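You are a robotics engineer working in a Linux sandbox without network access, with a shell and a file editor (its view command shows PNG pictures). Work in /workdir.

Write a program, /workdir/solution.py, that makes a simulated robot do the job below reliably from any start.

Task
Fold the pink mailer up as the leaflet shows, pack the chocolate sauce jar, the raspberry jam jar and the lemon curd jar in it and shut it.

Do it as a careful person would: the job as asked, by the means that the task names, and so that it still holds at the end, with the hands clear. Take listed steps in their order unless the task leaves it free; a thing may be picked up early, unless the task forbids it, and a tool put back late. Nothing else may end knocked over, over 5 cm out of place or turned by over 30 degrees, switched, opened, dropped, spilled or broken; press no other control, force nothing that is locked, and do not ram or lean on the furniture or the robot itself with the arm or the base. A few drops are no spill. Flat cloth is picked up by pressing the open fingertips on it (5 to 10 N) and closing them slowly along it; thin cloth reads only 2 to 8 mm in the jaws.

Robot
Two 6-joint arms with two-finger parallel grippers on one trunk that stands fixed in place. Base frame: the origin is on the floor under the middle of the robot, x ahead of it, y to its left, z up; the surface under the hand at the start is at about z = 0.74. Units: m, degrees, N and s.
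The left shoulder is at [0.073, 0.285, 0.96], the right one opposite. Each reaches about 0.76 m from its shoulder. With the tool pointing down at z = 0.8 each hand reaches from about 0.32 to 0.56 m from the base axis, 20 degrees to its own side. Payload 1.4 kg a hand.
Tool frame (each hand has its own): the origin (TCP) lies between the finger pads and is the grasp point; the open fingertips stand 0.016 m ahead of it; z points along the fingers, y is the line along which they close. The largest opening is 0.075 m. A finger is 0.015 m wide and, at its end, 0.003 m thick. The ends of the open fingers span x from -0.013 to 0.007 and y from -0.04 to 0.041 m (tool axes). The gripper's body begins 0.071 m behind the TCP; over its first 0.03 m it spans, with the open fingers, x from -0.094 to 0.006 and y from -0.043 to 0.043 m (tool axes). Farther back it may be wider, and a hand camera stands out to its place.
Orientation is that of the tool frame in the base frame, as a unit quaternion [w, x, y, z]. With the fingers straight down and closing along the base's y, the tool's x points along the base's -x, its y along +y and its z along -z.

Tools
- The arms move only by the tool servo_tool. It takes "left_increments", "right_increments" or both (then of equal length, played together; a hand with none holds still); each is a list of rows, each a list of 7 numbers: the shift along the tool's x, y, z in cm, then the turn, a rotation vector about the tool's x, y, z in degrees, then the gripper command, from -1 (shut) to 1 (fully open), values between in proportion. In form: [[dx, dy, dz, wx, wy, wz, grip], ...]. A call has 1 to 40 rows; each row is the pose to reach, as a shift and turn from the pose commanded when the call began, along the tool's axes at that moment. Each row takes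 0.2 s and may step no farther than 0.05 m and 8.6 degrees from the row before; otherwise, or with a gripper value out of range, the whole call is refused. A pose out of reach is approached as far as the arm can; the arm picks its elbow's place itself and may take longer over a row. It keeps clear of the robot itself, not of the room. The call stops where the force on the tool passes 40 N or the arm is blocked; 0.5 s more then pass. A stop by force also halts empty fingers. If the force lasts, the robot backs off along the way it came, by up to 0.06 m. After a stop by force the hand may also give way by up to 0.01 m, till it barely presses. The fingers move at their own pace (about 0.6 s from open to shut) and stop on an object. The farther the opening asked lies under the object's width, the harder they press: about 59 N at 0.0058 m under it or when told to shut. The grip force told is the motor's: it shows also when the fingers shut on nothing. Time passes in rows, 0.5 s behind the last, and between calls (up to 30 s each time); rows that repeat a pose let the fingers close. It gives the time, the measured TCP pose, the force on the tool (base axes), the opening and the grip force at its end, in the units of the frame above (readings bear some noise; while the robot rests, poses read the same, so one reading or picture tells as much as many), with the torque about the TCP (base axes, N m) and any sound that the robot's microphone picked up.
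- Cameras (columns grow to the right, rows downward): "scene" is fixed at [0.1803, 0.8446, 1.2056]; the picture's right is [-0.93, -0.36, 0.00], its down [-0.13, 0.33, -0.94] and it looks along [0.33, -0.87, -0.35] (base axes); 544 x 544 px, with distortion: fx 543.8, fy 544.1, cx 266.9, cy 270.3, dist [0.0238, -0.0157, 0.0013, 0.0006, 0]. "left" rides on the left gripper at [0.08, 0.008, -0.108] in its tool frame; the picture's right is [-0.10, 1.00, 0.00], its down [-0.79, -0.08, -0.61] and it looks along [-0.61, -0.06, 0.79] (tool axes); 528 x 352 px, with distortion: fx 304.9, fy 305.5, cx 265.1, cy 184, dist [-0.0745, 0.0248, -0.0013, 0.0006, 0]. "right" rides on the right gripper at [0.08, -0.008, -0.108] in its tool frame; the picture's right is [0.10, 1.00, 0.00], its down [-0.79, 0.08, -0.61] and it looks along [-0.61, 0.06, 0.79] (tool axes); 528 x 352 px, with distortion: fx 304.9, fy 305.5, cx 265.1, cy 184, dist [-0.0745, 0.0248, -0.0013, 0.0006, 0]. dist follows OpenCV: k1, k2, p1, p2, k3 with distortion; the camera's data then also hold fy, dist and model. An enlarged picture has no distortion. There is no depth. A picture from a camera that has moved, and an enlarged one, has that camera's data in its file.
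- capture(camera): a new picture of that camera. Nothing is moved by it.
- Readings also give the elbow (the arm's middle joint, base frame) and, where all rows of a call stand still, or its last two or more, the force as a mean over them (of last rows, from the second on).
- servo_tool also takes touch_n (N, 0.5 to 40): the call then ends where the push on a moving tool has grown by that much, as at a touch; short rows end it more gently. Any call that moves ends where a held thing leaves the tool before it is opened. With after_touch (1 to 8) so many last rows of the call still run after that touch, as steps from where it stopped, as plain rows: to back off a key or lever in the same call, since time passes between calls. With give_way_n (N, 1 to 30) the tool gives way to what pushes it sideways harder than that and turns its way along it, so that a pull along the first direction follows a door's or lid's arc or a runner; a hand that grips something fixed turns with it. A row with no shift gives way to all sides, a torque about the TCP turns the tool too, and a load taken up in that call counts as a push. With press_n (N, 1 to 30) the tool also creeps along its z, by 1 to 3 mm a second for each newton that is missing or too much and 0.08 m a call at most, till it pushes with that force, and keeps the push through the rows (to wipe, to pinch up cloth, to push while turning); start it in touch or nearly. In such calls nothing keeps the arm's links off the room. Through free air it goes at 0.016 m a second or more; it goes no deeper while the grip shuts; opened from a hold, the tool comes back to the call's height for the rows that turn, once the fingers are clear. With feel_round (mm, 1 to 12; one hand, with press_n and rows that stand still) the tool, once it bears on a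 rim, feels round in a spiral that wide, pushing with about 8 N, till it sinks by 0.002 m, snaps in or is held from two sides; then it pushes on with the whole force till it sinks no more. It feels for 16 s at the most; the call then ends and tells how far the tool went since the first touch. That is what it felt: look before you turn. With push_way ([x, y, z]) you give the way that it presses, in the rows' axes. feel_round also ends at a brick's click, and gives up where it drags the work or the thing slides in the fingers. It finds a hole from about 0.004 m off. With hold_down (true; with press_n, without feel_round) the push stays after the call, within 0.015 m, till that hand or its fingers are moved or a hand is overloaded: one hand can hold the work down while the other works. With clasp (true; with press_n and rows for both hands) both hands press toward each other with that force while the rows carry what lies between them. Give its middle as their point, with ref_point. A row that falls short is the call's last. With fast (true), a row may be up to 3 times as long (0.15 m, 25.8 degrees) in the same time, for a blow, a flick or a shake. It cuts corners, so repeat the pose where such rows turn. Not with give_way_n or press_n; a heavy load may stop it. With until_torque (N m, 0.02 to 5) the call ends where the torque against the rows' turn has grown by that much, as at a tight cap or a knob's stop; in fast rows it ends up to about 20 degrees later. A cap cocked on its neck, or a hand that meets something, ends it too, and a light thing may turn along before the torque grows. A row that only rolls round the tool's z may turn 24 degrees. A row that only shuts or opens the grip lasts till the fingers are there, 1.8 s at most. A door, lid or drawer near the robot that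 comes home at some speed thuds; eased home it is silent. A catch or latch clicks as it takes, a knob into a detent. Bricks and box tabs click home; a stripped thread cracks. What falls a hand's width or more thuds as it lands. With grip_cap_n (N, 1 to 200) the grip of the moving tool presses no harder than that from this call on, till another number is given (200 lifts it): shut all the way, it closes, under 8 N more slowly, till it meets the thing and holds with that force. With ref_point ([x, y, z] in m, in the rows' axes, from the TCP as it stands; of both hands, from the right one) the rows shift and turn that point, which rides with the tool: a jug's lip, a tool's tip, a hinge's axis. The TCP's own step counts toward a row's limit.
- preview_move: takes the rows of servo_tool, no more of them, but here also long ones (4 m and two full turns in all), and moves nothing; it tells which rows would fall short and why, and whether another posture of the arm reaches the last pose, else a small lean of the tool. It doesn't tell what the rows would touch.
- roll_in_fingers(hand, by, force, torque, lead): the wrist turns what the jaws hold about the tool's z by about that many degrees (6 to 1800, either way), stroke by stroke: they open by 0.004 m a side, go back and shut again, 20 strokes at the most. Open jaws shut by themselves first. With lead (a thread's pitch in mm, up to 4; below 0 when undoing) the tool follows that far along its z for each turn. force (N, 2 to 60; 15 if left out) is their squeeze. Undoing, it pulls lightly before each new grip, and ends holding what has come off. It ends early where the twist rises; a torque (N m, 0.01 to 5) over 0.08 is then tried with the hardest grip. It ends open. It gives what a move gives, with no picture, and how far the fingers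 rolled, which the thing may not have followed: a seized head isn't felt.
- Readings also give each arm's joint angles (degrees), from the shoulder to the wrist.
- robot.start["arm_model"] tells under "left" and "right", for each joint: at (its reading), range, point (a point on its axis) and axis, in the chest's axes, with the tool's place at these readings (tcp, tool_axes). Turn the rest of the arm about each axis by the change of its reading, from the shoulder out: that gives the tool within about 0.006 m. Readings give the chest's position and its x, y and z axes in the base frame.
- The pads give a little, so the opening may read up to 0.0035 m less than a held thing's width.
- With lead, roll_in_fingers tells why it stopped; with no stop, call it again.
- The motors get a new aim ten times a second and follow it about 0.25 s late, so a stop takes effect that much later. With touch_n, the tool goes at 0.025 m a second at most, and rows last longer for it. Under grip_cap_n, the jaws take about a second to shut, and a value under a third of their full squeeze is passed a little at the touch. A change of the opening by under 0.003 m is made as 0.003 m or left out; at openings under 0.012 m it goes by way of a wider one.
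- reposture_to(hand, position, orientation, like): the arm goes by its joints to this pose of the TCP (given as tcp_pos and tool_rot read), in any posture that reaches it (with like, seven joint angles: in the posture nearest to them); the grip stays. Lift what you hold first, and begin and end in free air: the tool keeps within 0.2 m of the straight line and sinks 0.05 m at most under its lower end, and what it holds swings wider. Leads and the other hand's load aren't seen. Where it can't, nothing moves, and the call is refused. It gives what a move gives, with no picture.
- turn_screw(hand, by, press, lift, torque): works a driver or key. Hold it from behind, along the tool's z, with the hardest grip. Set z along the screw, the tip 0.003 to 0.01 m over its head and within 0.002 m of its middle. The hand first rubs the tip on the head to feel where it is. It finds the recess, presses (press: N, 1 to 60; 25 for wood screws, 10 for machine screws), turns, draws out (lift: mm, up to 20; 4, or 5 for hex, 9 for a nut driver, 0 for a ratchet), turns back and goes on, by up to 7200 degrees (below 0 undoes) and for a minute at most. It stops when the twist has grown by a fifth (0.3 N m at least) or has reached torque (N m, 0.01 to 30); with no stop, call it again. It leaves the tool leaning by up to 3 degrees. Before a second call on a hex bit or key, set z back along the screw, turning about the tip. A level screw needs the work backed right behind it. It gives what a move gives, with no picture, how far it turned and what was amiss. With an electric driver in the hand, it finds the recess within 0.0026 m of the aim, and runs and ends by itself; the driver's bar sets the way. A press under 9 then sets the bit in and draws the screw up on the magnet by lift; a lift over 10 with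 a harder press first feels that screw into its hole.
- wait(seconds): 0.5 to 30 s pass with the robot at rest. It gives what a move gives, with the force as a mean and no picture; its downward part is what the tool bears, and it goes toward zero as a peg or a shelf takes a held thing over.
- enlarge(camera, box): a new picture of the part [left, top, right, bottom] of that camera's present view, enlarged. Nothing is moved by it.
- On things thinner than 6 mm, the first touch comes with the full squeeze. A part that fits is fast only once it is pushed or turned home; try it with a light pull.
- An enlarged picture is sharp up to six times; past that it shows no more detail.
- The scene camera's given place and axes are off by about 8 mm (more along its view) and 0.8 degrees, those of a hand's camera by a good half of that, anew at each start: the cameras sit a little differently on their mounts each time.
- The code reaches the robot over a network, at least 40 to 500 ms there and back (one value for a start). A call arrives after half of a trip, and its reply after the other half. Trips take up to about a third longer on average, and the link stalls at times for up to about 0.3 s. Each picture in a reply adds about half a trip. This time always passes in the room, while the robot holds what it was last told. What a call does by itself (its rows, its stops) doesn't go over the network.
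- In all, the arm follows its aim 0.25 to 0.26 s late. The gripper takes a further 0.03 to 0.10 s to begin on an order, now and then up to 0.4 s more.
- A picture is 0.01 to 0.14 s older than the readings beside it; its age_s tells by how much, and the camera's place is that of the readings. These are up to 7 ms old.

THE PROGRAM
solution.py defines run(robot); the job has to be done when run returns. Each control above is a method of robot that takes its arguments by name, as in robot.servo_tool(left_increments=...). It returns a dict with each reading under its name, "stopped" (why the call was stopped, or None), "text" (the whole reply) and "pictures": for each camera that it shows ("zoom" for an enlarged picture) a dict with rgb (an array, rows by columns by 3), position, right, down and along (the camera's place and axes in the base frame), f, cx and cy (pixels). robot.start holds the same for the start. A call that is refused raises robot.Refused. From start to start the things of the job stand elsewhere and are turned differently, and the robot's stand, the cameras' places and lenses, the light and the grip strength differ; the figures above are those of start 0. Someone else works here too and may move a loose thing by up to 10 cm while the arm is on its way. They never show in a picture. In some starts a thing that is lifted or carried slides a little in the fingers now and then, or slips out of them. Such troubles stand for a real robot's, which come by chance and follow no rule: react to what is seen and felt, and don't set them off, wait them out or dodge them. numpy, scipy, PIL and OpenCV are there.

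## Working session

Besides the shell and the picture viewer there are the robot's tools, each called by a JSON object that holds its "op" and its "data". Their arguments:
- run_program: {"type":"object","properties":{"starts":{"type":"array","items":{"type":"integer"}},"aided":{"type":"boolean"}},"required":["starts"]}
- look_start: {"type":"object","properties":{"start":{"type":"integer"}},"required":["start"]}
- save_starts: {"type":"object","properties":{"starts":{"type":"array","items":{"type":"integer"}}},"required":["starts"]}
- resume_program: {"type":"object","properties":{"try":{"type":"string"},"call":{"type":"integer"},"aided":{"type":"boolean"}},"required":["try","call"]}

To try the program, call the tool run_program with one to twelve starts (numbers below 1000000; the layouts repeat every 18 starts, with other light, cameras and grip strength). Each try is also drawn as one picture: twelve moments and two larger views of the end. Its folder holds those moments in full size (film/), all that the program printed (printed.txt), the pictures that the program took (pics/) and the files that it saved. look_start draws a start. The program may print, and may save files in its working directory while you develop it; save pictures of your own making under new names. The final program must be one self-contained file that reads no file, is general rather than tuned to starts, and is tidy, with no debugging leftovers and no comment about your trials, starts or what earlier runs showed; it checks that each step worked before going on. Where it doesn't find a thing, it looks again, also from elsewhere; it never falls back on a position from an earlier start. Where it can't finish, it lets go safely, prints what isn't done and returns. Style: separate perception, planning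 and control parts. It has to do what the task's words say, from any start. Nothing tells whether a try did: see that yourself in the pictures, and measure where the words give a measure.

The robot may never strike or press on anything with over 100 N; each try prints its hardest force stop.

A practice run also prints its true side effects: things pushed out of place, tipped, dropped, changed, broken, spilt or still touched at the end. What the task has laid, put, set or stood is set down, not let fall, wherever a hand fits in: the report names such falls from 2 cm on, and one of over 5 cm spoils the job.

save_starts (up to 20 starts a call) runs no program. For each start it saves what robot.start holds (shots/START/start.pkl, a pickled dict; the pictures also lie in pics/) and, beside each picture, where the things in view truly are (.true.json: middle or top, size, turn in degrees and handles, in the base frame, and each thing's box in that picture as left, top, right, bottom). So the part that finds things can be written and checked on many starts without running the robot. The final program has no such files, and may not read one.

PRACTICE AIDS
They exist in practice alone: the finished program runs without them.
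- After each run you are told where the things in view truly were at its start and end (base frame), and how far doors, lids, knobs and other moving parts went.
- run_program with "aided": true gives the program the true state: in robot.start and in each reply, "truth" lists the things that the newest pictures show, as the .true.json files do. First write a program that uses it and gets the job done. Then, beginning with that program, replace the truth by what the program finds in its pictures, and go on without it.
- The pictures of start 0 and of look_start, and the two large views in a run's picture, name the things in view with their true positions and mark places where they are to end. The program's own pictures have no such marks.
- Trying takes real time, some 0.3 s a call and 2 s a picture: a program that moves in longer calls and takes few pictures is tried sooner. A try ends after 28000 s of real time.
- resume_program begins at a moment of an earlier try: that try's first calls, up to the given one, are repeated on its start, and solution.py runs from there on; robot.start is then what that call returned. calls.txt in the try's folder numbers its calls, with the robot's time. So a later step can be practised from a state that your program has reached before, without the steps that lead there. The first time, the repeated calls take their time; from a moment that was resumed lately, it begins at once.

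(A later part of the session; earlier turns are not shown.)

```bash
cd /workdir && wc -l dev/s*.py dev/harness.py && cat dev/s1_geom.py
```

```text
  384 dev/s1_geom.py
  355 dev/s2_see.py
  275 dev/s3_plan.py
  208 dev/s4_ctl.py
  552 dev/s5_job.py
    2 dev/sub.py
  108 dev/harness.py
 1884 total
"""Fold a roll-end mailer, pack three jars in it and shut it.

Lengths are in mm and angles in degrees. The mailer's frame lies on the table under the middle of its
base: X to its right, Y toward its lid, Z up. Strokes are written for the left side (side = -1) and
mirrored for the right one (side = +1).
"""
import re

import cv2
import numpy as np
from scipy.optimize import least_squares
from scipy.spatial import cKDTree
from scipy.spatial.transform import Rotation

# ----------------------------------------------------------------------------------------------
# Geometry
# ----------------------------------------------------------------------------------------------
def note(*a): pass                                                                      # DEV
UP = np.array([0., 0., 1.])
LEFT, RIGHT = BOTH = -1, 1
TABLE = 740.0


def turn(vector):
    return Rotation.from_rotvec(np.array(vector, float), degrees=True).as_matrix()


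def turn_of(matrix):
    return Rotation.from_matrix(matrix).as_rotvec(degrees=True)


def frame(rotation=np.eye(3), position=(0, 0, 0)):
    pose = np.eye(4)
    pose[:3, :3], pose[:3, 3] = rotation, position
    return pose


def inverse(pose):
    return frame(pose[:3, :3].T, -pose[:3, :3].T @ pose[:3, 3])


def apply(pose, points):
    return np.asarray(points, float) @ pose[:3, :3].T + pose[:3, 3]


def nudge(pose, x):
    """The pose shifted by x[:3] and turned by x[3:6] in its own axes."""
    return pose @ frame(turn(x[3:6]), x[:3])


def difference(a, b):
    d = inverse(a) @ b
    return np.r_[d[:3, 3], turn_of(d[:3, :3])]


def between(a, b, share):
    return nudge(a, difference(a, b) * share)


def shifted(pose, shift):
    return frame(pose[:3, :3], pose[:3, 3] + shift)


def on_table(x, y, yaw):
    return frame(turn(UP * yaw), (x, y, TABLE))


def polar(angle):
    return np.array([np.cos(np.radians(angle)), np.sin(np.radians(angle))])


def norm(v):
    return np.linalg.norm(v, axis=-1)


def ramp(value, low, high):
    return np.clip((value - low) / (high - low), 0, 1)


def block(xs, ys, zs):
    return [(x, y, z) for x in xs for y in ys for z in zs]


def filled(corners):
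    """Points all through a convex solid."""
    corners = np.array(corners, float)
    return np.concatenate([np.linspace(a, b, int(norm(b - a) / 18) + 2) for k, a in enumerate(corners) for b in corners[:k]])


# ----------------------------------------------------------------------------------------------
# Model of the arms
# ----------------------------------------------------------------------------------------------
UPPER_ARM, FOREARM, ELBOW_KINK, WRIST, HAND, FINGER_OFFSET = 264.1, 252.1, np.radians(13.74), 74.0, 166.3, 44.0
JOINT_LOW = np.array([-148, -88, 2, -88, 2, -118.])
JOINT_HIGH = np.array([148, 118, 175, 88, 178, 118.])
STIFFNESS = np.radians([80, 80, 80, 10, 10, 10.])       # N m per degree of the servos
FLEX = np.array([.04, .04, .04, .9, .9, .9])             # degrees per N m that the motors do not see
OPENING = 75.0
TIP = np.array([0, 0, 16.])
FINGER = np.array([(5, 0, 16), (5, 2.4, 16), (-4, 0, 16), (-4, 2.4, 16), (5, 7, -11), (5, 22.4, -48), (5, 22.4, -71),
                   (5, 2.5, -71), (-15, 0, 4), (-45, 1.5, -27), (-94, 2.5, -57), (-94, 20, -57), (-94, 20, -71)])
FINGER_EDGES = np.concatenate([np.linspace(a, b, 28) for a, b in (
    ((5, 0, 16), (5, 0, -38)), ((5, 2.4, 16), (5, 7, -11)), ((5, 7, -11), (5, 18, -38)),
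    ((-4, 0, 16), (-45, 1.5, -27)), ((-4, 2.4, 16), (-45, 9, -27)))])
FINGER_SILHOUETTE = [[(5, 59.86, -48), (5, 44.54, -11.43), (4.75, 39.88, 16), (4, 37.5, 16)],
                     [(-4, 37.5, 18.5), (-15, 36.86, 4.14), (-45, 39.04, -27)]]
FINGER_SOLID = filled(FINGER)
HAND_SOLIDS = [filled(block((-94, 6), (-43, 43), (-71, -101))), filled(block((-72, -16), (-28, 28), (-101, -200))),
               filled(block((72, 102), (-22, 22), (-100, -135)))]
WRIST_SOLID = filled(block((-76, 45), (-25, 25), (-25, 25)))


def arm_base(side):
    return np.array([60.2, -300. * side, 960.])


def joints_for(side, pose):
    """Joint angles that put the tool at the pose, and the reach that is left over."""
    x, z = pose[:3, 0], pose[:3, 2]
    wrist = pose[:3, 3] - HAND * z - FINGER_OFFSET * x - arm_base(side)
    azimuth = np.arctan2(wrist[1], wrist[0])
    out = np.array([np.cos(azimuth), np.sin(azimuth), 0])
    pitch = np.arctan2(z @ out, z[2]) % (2 * np.pi)
    a, b = wrist @ out - 20 - WRIST * np.sin(pitch), wrist[2] - WRIST * np.cos(pitch)
    bend = np.arccos(np.clip((a * a + b * b - UPPER_ARM ** 2 - FOREARM ** 2) / (2 * UPPER_ARM * FOREARM), -1, 1))
    shoulder = np.arctan2(a, b) - np.arctan2(FOREARM * np.sin(bend), UPPER_ARM + FOREARM * np.cos(bend))
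    elbow = bend + ELBOW_KINK
    x0 = np.cos(pitch) * out - np.sin(pitch) * UP
    swing = np.arccos(np.clip(z[0] * out[1] - z[1] * out[0], -1, 1))
    roll = np.arctan2(np.cross(x, x0) @ z, x0 @ x)
    angles = np.degrees([-azimuth, shoulder, elbow, pitch - shoulder - elbow, swing, roll])
    return angles, UPPER_ARM + FOREARM - np.hypot(a, b)


def arm_chain(side, angles):
    """Tool pose, and a point and the direction of each joint's axis."""
    a, b, c, d, e, f = np.radians(angles)
    out, across = np.array([np.cos(a), -np.sin(a), 0]), np.array([np.sin(a), np.cos(a), 0])

    def way(pitch):
        return np.sin(pitch) * out + np.cos(pitch) * UP
    links = [arm_base(side), 20 * out, UPPER_ARM * way(b), FOREARM * way(b + c - ELBOW_KINK), WRIST * way(b + c + d), np.zeros(3)]
    points = np.cumsum(links, axis=0)
    x0, z = way(b + c + d + np.pi / 2), np.sin(e) * way(b + c + d) - np.cos(e) * across
    x = np.cos(f) * x0 + np.sin(f) * np.cross(x0, z)
    pose = frame(np.c_[x, np.cross(z, x), z], points[5] + HAND * z + FINGER_OFFSET * x)
    return pose, points, np.array([-UP, across, across, across, -x0, -z])


def joint_torques(points, axes, at, force):
    return (axes * np.cross((at - points) / 1000, force)).sum(1)


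def gravity_torques(side, angles):
    pose, p, axes = arm_chain(side, angles)
    masses = [(1.3, (p[1] + p[2]) / 2), (1.0, (p[2] + p[3]) / 2), (.45, (p[3] + p[4]) / 2),
              (.35, p[4] + 20 * pose[:3, 2]), (.65, p[4] + pose[:3, :3] @ (10, 0, 75))]
    return sum(joint_torques(p, axes, at, -9.81 * mass * UP) * (np.arange(6) <= k + 1) for k, (mass, at) in enumerate(masses))


def comfort(side, pose):
    """How far the pose keeps from the arm's limits; below 0 it is out of reach."""
    angles, slack = joints_for(side, pose)
    return min(slack / 3, (angles - JOINT_LOW).min(), (JOINT_HIGH - angles).min())


def hand_solids(opening):
    return [(FINGER_SOLID + (0, opening / 2, 0)) * (1, which, 1) for which in (1, -1)] + HAND_SOLIDS


def hand_points(side, pose, opening):
    """Points all through the fingers, the hand, its camera and the wrist's housing."""
    _, points, axes = arm_chain(side, joints_for(side, pose)[0])
    housing = frame(np.c_[-axes[4], axes[3], np.cross(axes[3], axes[4])], points[4])
    return np.r_[apply(pose, np.concatenate(hand_solids(opening))), apply(housing, WRIST_SOLID)]


def hand_rotation(head, pitch=0, roll=0):
    """head: where the hand's camera looks, from X; pitch points the fingers that way, roll to the left of it."""
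    return turn(UP * head) @ turn((roll, 0, 0)) @ turn((0, -pitch, 0)) @ np.diag([-1., 1, -1])


class Goal:
    """A true tool pose, an opening (None: as it is) and a force that the tool's point `at` is to exert there."""

    def __init__(self, pose, jaw=None, force=(0, 0, 0), at=TIP):
        self.pose, self.jaw, self.force, self.at = pose, jaw, np.array(force, float), np.array(at, float)


def finger_tip(which, opening):
    return np.array([0, which * opening / 2, 16])


# ----------------------------------------------------------------------------------------------
# Model of the mailer and the jars
# ----------------------------------------------------------------------------------------------
CARD = 3.0
JAR_RADIUS, JAR_HEIGHT = 22., 39.
LID_RADIUS, LID_HEIGHT = 21.5, 33.5


def blank_panels():
    """name -> (parent, hinge point, hinge direction, cut lines, outline), all in the flat blank."""
    def mirrored(points):
        return [(-x, y) for x, y in points]

    def flipped(points):
        return [(x, -y) for x, y in points]

    def strip(x, y0, y1):
        return [(x, y0), (x, y1), (-x, y1), (-x, y0)]
    notch = [(11 * c, -119.3 + 11 * s) for c, s in polar(np.linspace(0, 180, 7)).T]
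    lip = [(100, -119.3), *notch, (-100, -119.3)]
    tuck = [(86.6, 229.3), (86.7, 262), (85, 269.6), (80.5, 276.5), (73.2, 281.5), (65.5, 283.2)]
    tuck += mirrored(tuck)[::-1]
    slot = [(93.9, 17.5), (93.9, 41.5), (99, 41.5), (99, 17.5), (93.9, 17.5)]
    slots = [slot, mirrored(slot), flipped(slot), flipped(mirrored(slot))]
    ear = [(100, -116.5), (126, -115), (151.3, -101), (151.3, -63.2), (147.7, -59.6), (100, -59.6)]
    outer = [(103.3, 56.2), (108.5, 57.6), (166.3, 57.6)]
    top = [(166.3, 53.6), (173, 53.3)]
    inner = [(173, 53.3), (233, 50.4), (233, 40.8), (236, 38.3), (236, 20.6), (233, 18.4)]
    inner += flipped(inner)[::-1]
    wing = [(92.1, 121.7), (100.5, 122.7), (108.6, 126.1), (118.2, 132.8), (128, 142.7), (138.6, 157), (145, 167.2),
            (145, 201.8), (92.1, 221)]
    panels = {'base': (None, (0, 56.5), (-1, 0), slots, strip(103.3, -56.5, 56.5)),
              'front': ('base', (0, -56.5), (-1, 0), [lip], [(100, -56.5), *lip, (-100, -56.5)]),
              'back': ('base', (0, 56.5), (1, 0), [], strip(100, 56.5, 119.4)),
              'lid': ('back', (0, 119.4), (1, 0), [], strip(92.1, 119.4, 229.3)),
              'tuck': ('lid', (0, 229.3), (1, 0), [tuck], tuck)}
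    for side in (LEFT, RIGHT):
        sided = mirrored if side == LEFT else list
        for name, parent, x, cuts, outline in (
                ('front ear', 'front', 100, [ear], ear),
                ('back ear', 'back', 100, [flipped(ear)], flipped(ear)),
                ('outer wall', 'base', 103.3, [outer, flipped(outer)], outer + flipped(outer)[::-1]),
                ('wall top', part(side, 'outer wall'), 166.3, [top, flipped(top)], top + flipped(top)[::-1]),
                ('inner wall', part(side, 'wall top'), 173, [inner], inner),
                ('wing', 'lid', 92.1, [wing], wing)):
            panels[part(side, name)] = (parent, (side * x, 0), (0, -side), [sided(c) for c in cuts], sided(outline))
    return panels


def part(side, name=''):
    return ('left ' if side == LEFT else 'right ') + name


PANELS = blank_panels()
NAMES = list(PANELS)
MAP_ORIGIN = np.array([250, 130])


def panel_map():
    """Half-millimetre raster of the flat blank that holds each panel's number."""
    numbers = np.full((860, 1000), -1, np.int32)
    shapes = [(PANELS[name][4], k) for k, name in enumerate(NAMES)] + [(slot, -1) for slot in PANELS['base'][3]]
    for outline, number in shapes:
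        cv2.fillPoly(numbers, [np.round((np.array(outline) + MAP_ORIGIN) * 2).astype(np.int32)], number)
    return numbers


PANEL_MAP = panel_map()


def panel_at(xy):
    cell = np.clip(np.round((xy + MAP_ORIGIN) * 2).astype(int), 0, np.array(PANEL_MAP.shape[::-1]) - 1)
    return PANEL_MAP[cell[..., 1], cell[..., 0]]


def rim_samples():
    """Points along all edges: panel number, that of the panel hinged there or -1, place, direction, outward direction."""
    rows = []
    for number, (parent, point, axis, cuts, outline) in enumerate(PANELS.values()):
        crease = [corner for corner in outline if abs(np.subtract(corner, point) @ np.abs(axis)[::-1]) < .1]
        for cut, other in [(cut, -1) for cut in cuts] + ([(crease, NAMES.index(parent))] if parent else []):
            for a, b in zip(np.array(cut[:-1], float), np.array(cut[1:], float)):
                length = norm(b - a)
                along = (b - a) / length
                out = np.array([along[1], -along[0]])
                if panel_at((a + b) / 2 + 1.2 * out) == number:
                    out = -out
                count = round(length / 3) if length > 4 else 0
                rows += [(number, other, *(a + (b - a) * (k + .5) / count + out * (other >= 0)), 0, *along, 0, *out, 0) for k in range(count)]
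    rows = np.array(rows)
    return *rows[:, :2].T.astype(int), rows[:, 2:5], rows[:, 5:8], rows[:, 8:11]


def outline_samples():
    outlines = [np.array([(*corner, 0) for corner in panel[4]]) for panel in PANELS.values()]
    outlines = [np.concatenate([np.linspace(a, b, int(norm(b - a) / 30) + 1, endpoint=False) for a, b in zip(o, np.roll(o, -1, 0))])
                for o in outlines]
    return np.repeat(np.arange(len(outlines)), [len(o) for o in outlines]), np.concatenate(outlines)


def face_samples(step):
    grid = np.stack(np.meshgrid(np.arange(-240, 241, step), np.arange(-115, 290, step), [0.]), -1).reshape(-1, 3)
    numbers = panel_at(grid[:, :2])
    return numbers[numbers >= 0], grid[numbers >= 0]


RIM_PANEL, RIM_NEIGHBOUR, RIM_POINT, RIM_ALONG, RIM_OUT = rim_samples()
OUTLINE_PANEL, OUTLINE_POINT = outline_samples()
FACE_PANEL, FACE_POINT = face_samples(12)


def hinge(point, axis, angle):
    rotation, point = turn(np.array([*axis, 0.]) * angle), np.array([*point, 0.])
    return frame(rotation, point - rotation @ point)


def panel_frames(angles):
    """For each panel, the pose that takes it from the flat blank to its place in the mailer's frame."""
    frames = {None: frame(position=UP * CARD / 2)}
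    for name, (parent, point, axis, _, _) in PANELS.items():
        frames[name] = frames[parent] @ hinge(point, axis, angles.get(name, 0.))
    return np.array([frames[name] for name in NAMES])


def placed(frames, numbers, points):
    return np.einsum('nij,nj->ni', frames[numbers, :3, :3], points) + frames[numbers, :3, 3]


def in_sight(frames, eye, points, numbers):
    """Which points are not hidden from the eye by a panel other than their own."""
    eyes = np.einsum('pji,pj->pi', frames[:, :3, :3], eye - frames[:, :3, 3])[:, None]
    local = np.einsum('pji,pnj->pni', frames[:, :3, :3], points[None] - frames[:, None, :3, 3])
    crosses = local[..., 2] * eyes[..., 2] < 0
    share = eyes[..., 2] / np.where(crosses, eyes[..., 2] - local[..., 2], 1)
    hit = panel_at(eyes[..., :2] + (local[..., :2] - eyes[..., :2]) * share[..., None])
    each = np.arange(len(frames))[:, None]
    return ~(crosses & (hit == each) & (each != numbers)).any(0)


def named(side, name):
    return name if name in PANELS else part(side, name)


class Mailer:
    """Where the mailer lies and how far each crease is folded; the base's angle is its tilt about its back edge."""

    def __init__(self, place, angles=()):
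        self.place = np.array(place, float)
        self.pose = on_table(*self.place)
        self.angles = dict(dict.fromkeys(NAMES, 0.), **dict(angles))

    def but(self, angles):
        return Mailer(self.place, {**self.angles, **angles})

    def at(self, place):
        return Mailer(place, self.angles)

    def angle(self, side, name):
        return self.angles[named(side, name)]

    def point(self, name, flat):
        """Where a point of a panel is in the mailer's frame."""
        return apply(panel_frames(self.angles)[NAMES.index(name)], flat)

    def hand(self, side, point, head, pitch=0, roll=0, at=TIP):
        """Tool pose that puts the tool's point `at` on a point, all as written for the left side."""
        if side == RIGHT:
            point, head, roll, at = np.multiply(point, (-1, 1, 1)), 180 - head, -roll, np.multiply(at, (1, -1, 1))
        rotation = hand_rotation(head, pitch, roll)
        return self.pose @ frame(rotation, point - rotation @ at)

    def against(self, side, name, flat, head, pitch=0, roll=0, force=0, jaw=0, at=TIP, face=1):
        """Goal at which the fingers, their point `at` by a panel's point, bear on its outer (1) or inner (-1) face."""
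        number = NAMES.index(named(side, name))
        panel = self.pose @ panel_frames(self.angles)[number]
        pose = self.hand(side, self.local(side, apply(panel, (-side * flat[0], flat[1], 0))), head, pitch, roll, at)
        fingers = np.concatenate([(FINGER_EDGES + (0, jaw / 2, 0)) * (1, which, 1) for which in (1, -1) if which * at[1] * side <= 0])
        points = apply(inverse(panel) @ pose, fingers)
        depth = (face * points[panel_at(points[:, :2]) == number, 2]).max(initial=0) + CARD / 2
        push = face * panel[:3, 2]
        return Goal(shifted(pose, -depth * push), jaw, force * push, np.multiply(at, (1, -side, 1)))

    def cloud(self):
        frames = panel_frames(self.angles)
        return apply(self.pose, np.r_[placed(frames, FACE_PANEL, FACE_POINT), placed(frames, RIM_PANEL, RIM_POINT)])

    def vector(self, side, vector):
        return self.pose[:3, :3] @ np.multiply(vector, (-side, 1, 1))

    def local(self, side, point):
        return apply(inverse(self.pose), point) * (-side, 1, 1)
```

```bash
cd /workdir && cat dev/s2_see.py
```

```text
from s1_geom import *

# ----------------------------------------------------------------------------------------------
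# Perception
# ----------------------------------------------------------------------------------------------


def sample(image, pixels):
    grid = np.atleast_3d(pixels.astype(np.float32)) if pixels.ndim == 3 else pixels.astype(np.float32)[None]
    values = cv2.remap(image, grid[..., 0], grid[..., 1], cv2.INTER_LINEAR, borderValue=0)
    return values if pixels.ndim == 3 else values[0]


def camera_pose(picture):
    axes = Rotation.from_matrix(np.c_[picture['right'], picture['down'], picture['along']]).as_matrix()
    return frame(axes, np.array(picture['position']) * 1000)


class View:
    """A hand camera's picture, prepared for finding things in it."""

    def __init__(self, picture, camera, mount, opening):
        self.rgb, self.camera = picture['rgb'], camera
        self.focal = np.array([picture['f'], picture.get('fy', picture['f'])])
        self.centre = np.array([picture['cx'], picture['cy']])
        self.distortion = np.array(picture.get('dist', np.zeros(5)), float)
        self.smooth = image = cv2.GaussianBlur(self.rgb.astype(np.float32), (0, 0), .8) + 4
        self.red, self.blue = np.log(image[..., 0] / image[..., 1]), np.log(image[..., 2] / image[..., 1])
        self.pink = (ramp(np.minimum(self.red + 1.5 * self.blue, 2 * self.red), .02, .14) * ramp(self.red, 1.15, .95)
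                     * ramp(image[..., 0], 45, 70))
        self.slope = cv2.Sobel(image, cv2.CV_32F, 1, 0) / 8, cv2.Sobel(image, cv2.CV_32F, 0, 1) / 8
        self.light = image.mean(2)
        self.clear = np.ones(self.pink.shape, np.float32)
        bar = [(x, y, z) for x in (6, -94) for y in (-62, 62) for z in (-62, -75)]
        for solid in [(FINGER + (0, opening / 2, 0)) * (1, which, 1) for which in (1, -1)] + [bar]:
            self.hide(apply(inverse(mount), solid))

    def hide(self, corners):
        """Leave out what a convex solid, given in the camera's frame, covers."""
        corners = corners[corners[:, 2] > 10]
        if not len(corners):
            return
        hull = cv2.convexHull(self.project(corners).astype(np.int32))
        cv2.fillConvexPoly(self.clear, hull, 0)
        cv2.polylines(self.clear, [hull], True, 0, 13)

    def project(self, points):
        x, y = np.moveaxis(points[..., :2] / np.maximum(points[..., 2:], 5), -1, 0)
        k1, k2, p1, p2, k3 = self.distortion
        r = np.minimum(x * x + y * y, 2)
        return np.stack([x * k + 2 * p1 * x * y + p2 * (r + 2 * x * x),
                         y * k + p1 * (r + 2 * y * y) + 2 * p2 * x * y], -1) * self.focal + self.centre

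    def pixels(self, points):
        return self.project(apply(inverse(self.camera), points))

    def card_edges(self, pixels, normals, reach):
        """Along each normal: offsets, and how much each looks like an edge with pink card behind it."""
        steps = np.arange(-reach - 3., reach + 4)
        at = pixels[:, None] + steps[None, :, None] * normals[:, None]
        gx, gy = (sample(slope, at) for slope in self.slope)
        nx, ny = normals[:, None, None, 0], normals[:, None, None, 1]
        across, along, pink = norm(gx * nx + gy * ny), norm(gx * ny - gy * nx), sample(self.pink, at)
        before, here, after = across[:, 2:-4], across[:, 3:-3], across[:, 4:-2]
        contrast = np.maximum(here - 1.5 * along[:, 3:-3], 0) / (sample(self.light, at)[:, 3:-3] + 25)
        weight = ((here >= before) * (here > after) * pink[:, :-6] * (1 - .4 * pink[:, 5:-1])
                  * contrast ** 2 / (contrast ** 2 + .04 ** 2) * sample(self.clear, at)[:, 3:-3])
        return steps[3:-3] + np.clip((after - before) / (4 * here - 2 * before - 2 * after + 1e-6), -.5, .5), weight


class Rim:
    """The part of the card's cut edges and folded corners that a camera (posed in the mailer's frame) should see."""

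    def __init__(self, view, camera, angles):
        frames, eye, to_camera = panel_frames(angles), camera[:3, 3], inverse(camera)
        facing = np.sign(((eye - frames[:, :3, 3]) * frames[:, :3, 2]).sum(1))
        flat = RIM_POINT + np.outer(np.where(RIM_NEIGHBOUR < 0, facing[RIM_PANEL], -.7), UP * CARD / 2)
        points = placed(frames, RIM_PANEL, flat)
        pixels = view.project(apply(to_camera, points))
        along, out = (view.project(apply(to_camera, placed(frames, RIM_PANEL, flat + d))) - pixels for d in (RIM_ALONG, RIM_OUT))
        length = norm(along) + 1e-9
        normals = along[:, ::-1] * (1, -1) / length[:, None]
        outward = (normals * out).sum(1)
        keep = (apply(to_camera, points)[:, 2] > 40) & (np.abs(outward) > .12) & (sample(view.clear, pixels) > .99)
        bent = np.array([abs(angles.get(name, 0)) > 25 for name in NAMES])
        keep &= (RIM_NEIGHBOUR < 0) | bent[RIM_PANEL] & (facing[RIM_PANEL] != facing[RIM_NEIGHBOUR])
        keep[keep] = in_sight(frames, eye, points[keep], RIM_PANEL[keep])
        self.view, self.panel, self.flat, self.pixels = view, RIM_PANEL[keep], flat[keep], pixels[keep]
        self.normals, self.length = (normals * np.sign(outward)[:, None])[keep], np.minimum(length, 1.5)[keep]

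    def matches(self, sigma):
        """Offsets of nearby picture edges from each rim point, and their weights."""
        if not len(self.panel):
            return np.zeros((0, 1)), np.zeros((0, 1))
        offsets, weights = self.view.card_edges(self.pixels, self.normals, int(2.5 * sigma + 1))
        return offsets, weights * np.exp(-.5 * (offsets / sigma) ** 2)

    def support(self, sigma=1.5):
        return self.matches(sigma)[1].max(1)

    def agreement(self, names=NAMES):
        """Share of the named panels' visible rim that lies on a picture edge."""
        weight = self.length * np.isin(self.panel, [NAMES.index(name) for name in names])
        return (weight * ramp(self.support(), .1, .3)).sum() / (weight.sum() + 5)

    def motion(self, camera, frames):
        moved = self.view.project(apply(inverse(camera), placed(frames, self.panel, self.flat)))
        return ((moved - self.pixels) * self.normals).sum(1)


def align(views, model, spread, sigmas=(7, 5, 3.5, 2.5, 1.7, 1.2, 1, 1)):
    """Fit x, of prior 0 +- spread, so that model(x) = (cameras, angles) lays the rim on the pictures' edges."""
    x, prior = np.zeros(len(spread)), np.diag(1 / np.square(spread, dtype=float))
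    for sigma in sigmas:
        information, pull = prior.copy(), -prior @ x
        cameras, angles = model(x)
        varied = [(c, panel_frames(a)) for c, a in map(model, x + .05 * np.eye(len(x)))]
        for k, view in enumerate(views):
            rim = Rim(view, cameras[k], angles)
            offsets, weights = rim.matches(sigma)
            total = weights.sum(1)
            weight = rim.length * total / (total + .25) / (2 * sigma) ** 2
            slope = np.array([rim.motion(c[k], frames) / .05 for c, frames in varied])
            information += (slope * weight) @ slope.T
            pull += slope @ (weight * (weights * offsets).sum(1) / (total + 1e-9))
        x += np.linalg.solve(information, pull)
    return x, information


def locate_camera(view, mailer):
    """Pose of a camera in the mailer's frame from one picture of it, when its reading is degrees off."""
    camera = inverse(mailer.pose) @ view.camera
    rim = Rim(view, camera, mailer.angles)
    if len(rim.panel) < 60:
        return None
    weights = view.card_edges(rim.pixels, rim.normals, 70)[1].astype(np.float32)
    weights = cv2.blur(cv2.dilate(weights, np.ones((1, 5))), (5, 1)) * rim.length[:, None]
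    slope = np.array([rim.motion(nudge(camera, np.r_[0, 0, 0, e * .1]), panel_frames(mailer.angles)) / .1 for e in np.eye(3)])
    wide = np.arange(-9, 9.1, .5)
    turns = np.stack(np.meshgrid(wide, wide, np.arange(-7.5, 7.6, 1.5)), -1).reshape(-1, 3)
    columns = np.clip(np.round(turns @ slope).astype(int) + 70, 0, 140)
    camera = nudge(camera, np.r_[0, 0, 0, turns[weights[np.arange(len(weights)), columns].sum(1).argmax()]])
    x, information = align([view], lambda x: ([nudge(camera, x)], mailer.angles), [20, 20, 20, 5, 5, 5], (7, 7, 5, 5, 3.5, 2.5, 1.7, 1.2, 1, 1))
    camera = nudge(camera, x)
    return (camera, information) if Rim(view, camera, mailer.angles).agreement() > .7 else None


def search_mailer(views, angles, centre, span):
    """Coarse search for the place (x, y, yaw) at which the card's shape covers the pink in the pictures."""
    frames = panel_frames(angles)
    inside = placed(frames, FACE_PANEL[::3], FACE_POINT[::3])
    halo = RIM_POINT[::6] + 14 * RIM_OUT[::6]
    free = panel_at(halo[:, :2]) < 0
    halo = placed(frames, RIM_PANEL[::6][free], halo[free])
    halo = halo[halo[:, 2] < 8]
    points, signs = np.r_[inside, halo], np.r_[np.ones(len(inside)), -np.ones(len(halo))]
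    evidence = [cv2.blur(view.clear * (2 * view.pink - 1), (5, 5)) for view in views]
    best, span = np.array(centre, float), np.array(span, float)
    for step in (np.array([16, 16, 7.]), np.array([5, 5, 2.])):
        xs, ys, yaws = (c + np.arange(-(s // d), s // d + 1) * d for c, s, d in zip(best, span, step))
        shifts = np.stack(np.meshgrid(xs, ys, [0.]), -1).reshape(-1, 1, 3)
        found = []
        for yaw in yaws:
            world = apply(on_table(0, 0, yaw), points) + shifts
            score = sum(sample(e, view.pixels(world)) for e, view in zip(evidence, views)) @ signs
            found.append((score.max(), *shifts[score.argmax(), 0, :2], yaw))
        best, span = np.array(max(found)[1:]), step * 1.3
    return best


class Fit:
    """A state of the mailer, the cameras' poses in its frame, and how well they explain the views."""

    def __init__(self, views, mailer, cameras=None, sigma=1.5):
        self.views, self.mailer = views, mailer
        self.cameras = cameras or [inverse(mailer.pose) @ view.camera for view in views]
        outline = placed(panel_frames(mailer.angles), OUTLINE_PANEL, OUTLINE_POINT)
        edges, rim_length, pink, area = 0, 0, 0, 0
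        for view, camera in zip(views, self.cameras):
            rim = Rim(view, camera, mailer.angles)
            edges, rim_length = edges + rim.length @ ramp(rim.support(sigma), .05, .35), rim_length + rim.length.sum()
            pixels, shape = np.round(view.project(apply(inverse(camera), outline))).astype(np.int32), np.zeros(view.pink.shape, np.uint8)
            for number in range(len(NAMES)):
                cv2.fillPoly(shape, [pixels[OUTLINE_PANEL == number]], 1)
            seen = shape * view.clear
            pink, area = pink + (seen * view.pink).sum(), area + seen.sum()
        self.agreement, self.cover = edges / (rim_length + 20), pink / (area + 500)
        self.score = edges - .4 * rim_length + (2 * pink - area) / 50

    @property
    def sound(self):
        return self.agreement > .6 and self.cover > .85

    def refined(self, loose, spread=(12, 12, 5)):
        """With the place, the cameras and the creases in `loose` (name -> degrees of doubt) laid on the edges."""
        start, n = self.mailer, 3 + len(loose)

        def believed(x):
            return Mailer(start.place + x[:3], {**start.angles, **{name: start.angles[name] + d for name, d in zip(loose, x[3:n])}})

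        def model(x):
            m = believed(x)
            return [inverse(m.pose) @ nudge(view.camera, x[n + 6 * k:]) for k, view in enumerate(self.views)], m.angles
        x, _ = align(self.views, model, [*spread, *loose.values(), *[1, 1, 1, .25, .25, .25] * len(self.views)])
        return Fit(self.views, believed(x), model(x)[0])

    def scanned(self, names):
        """With the named creases at the angles, of all that they can take, that score best."""
        mailer = self.mailer
        for group, (low, high) in CREASE_RANGES.items():
            if group[0] in names:
                states = [mailer] + [mailer.but(dict.fromkeys(group, a) | ({'base': a * (a < 28)} if 'back' in group else {}))
                                     for a in np.arange(low, high, 6. / len(group))]
                mailer = max(states, key=lambda state: Fit(self.views, state, self.cameras, 3.5).score)
        return Fit(self.views, mailer, self.cameras)


CREASE_RANGES = {('front',): (0, 100), ('back',): (0, 100), ('lid',): (-42, 95), ('tuck',): (0, 110)} | {
    tuple(part(side, name) for name in group): limits for side in BOTH for group, limits in (
        (['outer wall'], (0, 95)), (['wall top', 'inner wall'], (0, 92)), (['front ear'], (-12, 120)), (['back ear'], (-12, 120)),
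        (['wing'], (0, 120)))}


def recognise(views, mailer, doubts):
    """The state that best explains the views, from a guess in which the creases in `doubts` may be far off."""
    def polish(fit):
        angles = fit.mailer.angles
        return fit.refined({name: 6 if name in doubts else 3 for name in NAMES if angles[name] or name in doubts})

    def better(*fits):
        return max(fits, key=lambda fit: fit.score)
    best = polish(Fit(views, mailer))
    for names, span in ((doubts, (32, 32, 14)), (NAMES, (130, 130, 42)), (NAMES, (32, 32, 14))):
        if not best.sound or best.agreement < .8:
            guess = mailer if names is doubts else best.mailer
            best = better(best, polish(Fit(views, guess.at(search_mailer(views, guess.angles, guess.place, span)))))
        scanned = best.scanned(names)
        if scanned.mailer is not best.mailer:
            best = better(best, polish(scanned))
        if best.sound:
            break
    return best


def jar_tint(view, name):
    """How much each pixel looks like the jar, by its colour beside that of the table."""
    wood = (view.clear > .5) & (view.blue < -.25) & (view.blue > -.6) & (view.red > .12)
    table = np.median(np.dstack([view.red, view.blue, view.light])[wood], axis=0) if wood.sum() > 3000 else (.25, -.38, 130)
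    red, blue = view.red - table[0], view.blue - table[1]
    if 'lemon' in name:
        return ramp(-blue - red, .25, .6) * ramp(red, -.4, -.3)
    if 'raspberry' in name:
        return ramp(red, .45, .75) * ramp(blue, .15, .3)
    return ramp(red + blue, .1, .2) * ramp(blue, .3, .22) * ramp(red, .02, .08) * ramp(red, .45, .35) * ramp(view.light / table[2], 1.2, .9)


def lid_fit(view, tint, near, height):
    """The place by `near` at which the far edge of a jar's lid lies best on the picture, and how well."""
    ways = np.c_[polar(np.arange(0, 360, 12)).T, np.zeros(30)]
    away = np.r_[near, height] - view.camera[:3, 3]
    ways = ways[ways @ away > -.25 * norm(away[:2]) - .05 * norm(away)]
    centres = np.array(block(near[0] + np.arange(-18, 19.), near[1] + np.arange(-18, 19.), [height]))[:, None]
    edge = view.pixels(centres + LID_RADIUS * ways)
    out = view.pixels(centres + (LID_RADIUS + 1) * ways) - edge
    inner, outer = (edge + by * out / norm(out)[..., None] for by in (-1.6, 1.6))
    colour = np.dstack([view.red, view.blue, .5 * np.log(view.light)])
    step = norm(sample(colour, inner) - sample(colour, outer))
    seen = sample(view.clear, outer)
    score = (step / (step + .12) * (1 - .7 * sample(tint, outer)) * (.6 + .4 * sample(tint, inner)) * seen).sum(1) / (seen.sum(1) + 3)
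    return score.max(), centres[score.argmax(), 0, :2]


def find_jar(views, name, centre=(450, 0), span=(300, 620), sure=.35):
    """Where the jar stands, within `span` of the centre; None if no view shows it."""
    height, cell = TABLE + LID_HEIGHT, 3.
    grid = np.stack(np.meshgrid(*(c + np.arange(-s - 36, s + 37, cell) for c, s in zip(centre, span)), [height]), -1)[:, :, 0]
    radius = cell * np.hypot(*np.mgrid[-12:13, -12:13])
    disc, ring = radius < 20, (radius > 29) & (radius < 36)
    found = [(0, None)]
    for view in views:
        tint = jar_tint(view, name)
        near = norm(grid - view.camera[:3, 3]) < 3 * (view.camera[2, 3] - height)
        plan = sample(tint * view.clear, view.pixels(grid)) * near * (apply(inverse(view.camera), grid)[..., 2] > 40)
        blobs = cv2.filter2D(plan.astype(np.float32), -1, disc / disc.sum() - ring / ring.sum())[12:-12, 12:-12]
        for _ in range(2):
            row, column = np.unravel_index(blobs.argmax(), blobs.shape)
            if blobs[row, column] > .08:
                score, place = lid_fit(view, tint, grid[row + 12, column + 12, :2], height)
                found.append((score * min(.5 + blobs[row, column], 1), place))
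            cv2.circle(blobs, (int(column), int(row)), 14, 0, -1)
    score, place = max(found, key=lambda f: f[0])
    note('   jar', name, '%.2f' % score, place)
    return place if score > sure else None


def fit_mount(views, mount):
    """How a camera sits off its nominal mount, from the silhouette of the open fingers; with its information."""
    image = cv2.GaussianBlur(np.mean([view.rgb[..., 0] for view in views], 0).astype(np.float32), (0, 0), .7)
    points, ways, hands = [], [], []
    for which in (1, -1):
        for line in FINGER_SILHOUETTE:
            for a, b in zip(np.array(line[:-1]) * (1, which, 1), np.array(line[1:]) * (1, which, 1)):
                for share in np.linspace(.2, .85, int(np.clip(norm(b - a) / 3, 3, 10))):
                    points.append(a + (b - a) * share), ways.append((b - a) / norm(b - a)), hands.append(which)
    points, ways = np.array(points), np.array(ways)

    def pixels(x, points=points):
        return views[0].project(apply(inverse(nudge(mount, x)), points))
    x, prior = np.zeros(6), np.diag(1 / np.square([3, 3, 5.5, .45, .45, .45]))
    along = pixels(x, points + ways) - pixels(x)
    normals = along[:, ::-1] * (-1, 1) * (np.array(hands) / norm(along))[:, None]

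    def contrast(x):
        return np.clip(sample(image, pixels(x) + 3 * normals) - sample(image, pixels(x) - 3 * normals), -60, 60).sum()
    x = max((np.array([a, b, c, 0, 0, 0.]) for a in range(-11, 12) for b in range(-11, 12) for c in (-10, 0, 10)), key=contrast)
    for reach in (7, 6, 5, 4, 3, 3, 2, 2):
        steps = np.arange(-reach, reach + .01, .25)
        at = pixels(x)[:, None] + steps[None, :, None] * normals[:, None]
        rise = np.maximum(sample(image, at + .5 * normals[:, None]) - sample(image, at - .5 * normals[:, None]), 0)
        offset = (rise ** 2 * steps).sum(1) / ((rise ** 2).sum(1) + 1e-6)
        weight = 2 * (rise.max(1) > 6) / (1 + (3 * offset / reach) ** 2)
        slope = np.array([((pixels(x + .01 * e) - pixels(x)) * normals).sum(1) / .01 for e in np.eye(6)])
        information = prior + (slope * weight) @ slope.T
        x = x + np.linalg.solve(information, slope @ (weight * offset) - prior @ x)
    return x, information


def whitener(information, floor):
    return np.linalg.cholesky(np.linalg.inv(np.linalg.inv(information) + np.diag(np.square(floor)))).T


def solve_calibration(sightings, mounts, mount_fits, mailer):
    """Joint offsets and camera mounts of both arms, and the place of the blank that they looked at.

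    A sighting is (side, joint angles, camera pose in the mailer's frame, its information).
    """
    weights = [whitener(s[3], [.7, .7, .7, .15, .15, .15]) for s in sightings]
    mount_weights = {side: whitener(fit[1], [.5, .5, .5, .05, .05, .05]) for side, fit in mount_fits.items()}

    def unpack(x):
        return x[:3], {LEFT: x[3:9], RIGHT: x[9:15]}, {LEFT: x[15:21], RIGHT: x[21:27]}

    def errors(x):
        shift, offsets, tilts = unpack(x)
        to_mailer = inverse(on_table(*(mailer.place + shift)))
        return [weight @ difference(camera, to_mailer @ nudge(arm_chain(side, angles + offsets[side])[0] @ mounts[side], tilts[side]))
                for (side, angles, camera, _), weight in zip(sightings, weights)]

    def residuals(x):
        tilts = unpack(x)[2]
        return np.concatenate([*errors(x), x[3:15] / 1.6, *(mount_weights[s] @ (tilts[s] - mount_fits[s][0]) for s in tilts)])
    x = least_squares(residuals, np.r_[np.zeros(15), mount_fits[LEFT][0], mount_fits[RIGHT][0]], max_nfev=6).x
    shift, offsets, tilts = unpack(x)
    return offsets, {side: nudge(mounts[side], tilts[side]) for side in tilts}, Mailer(mailer.place + shift), norm(np.array(errors(x)))
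```

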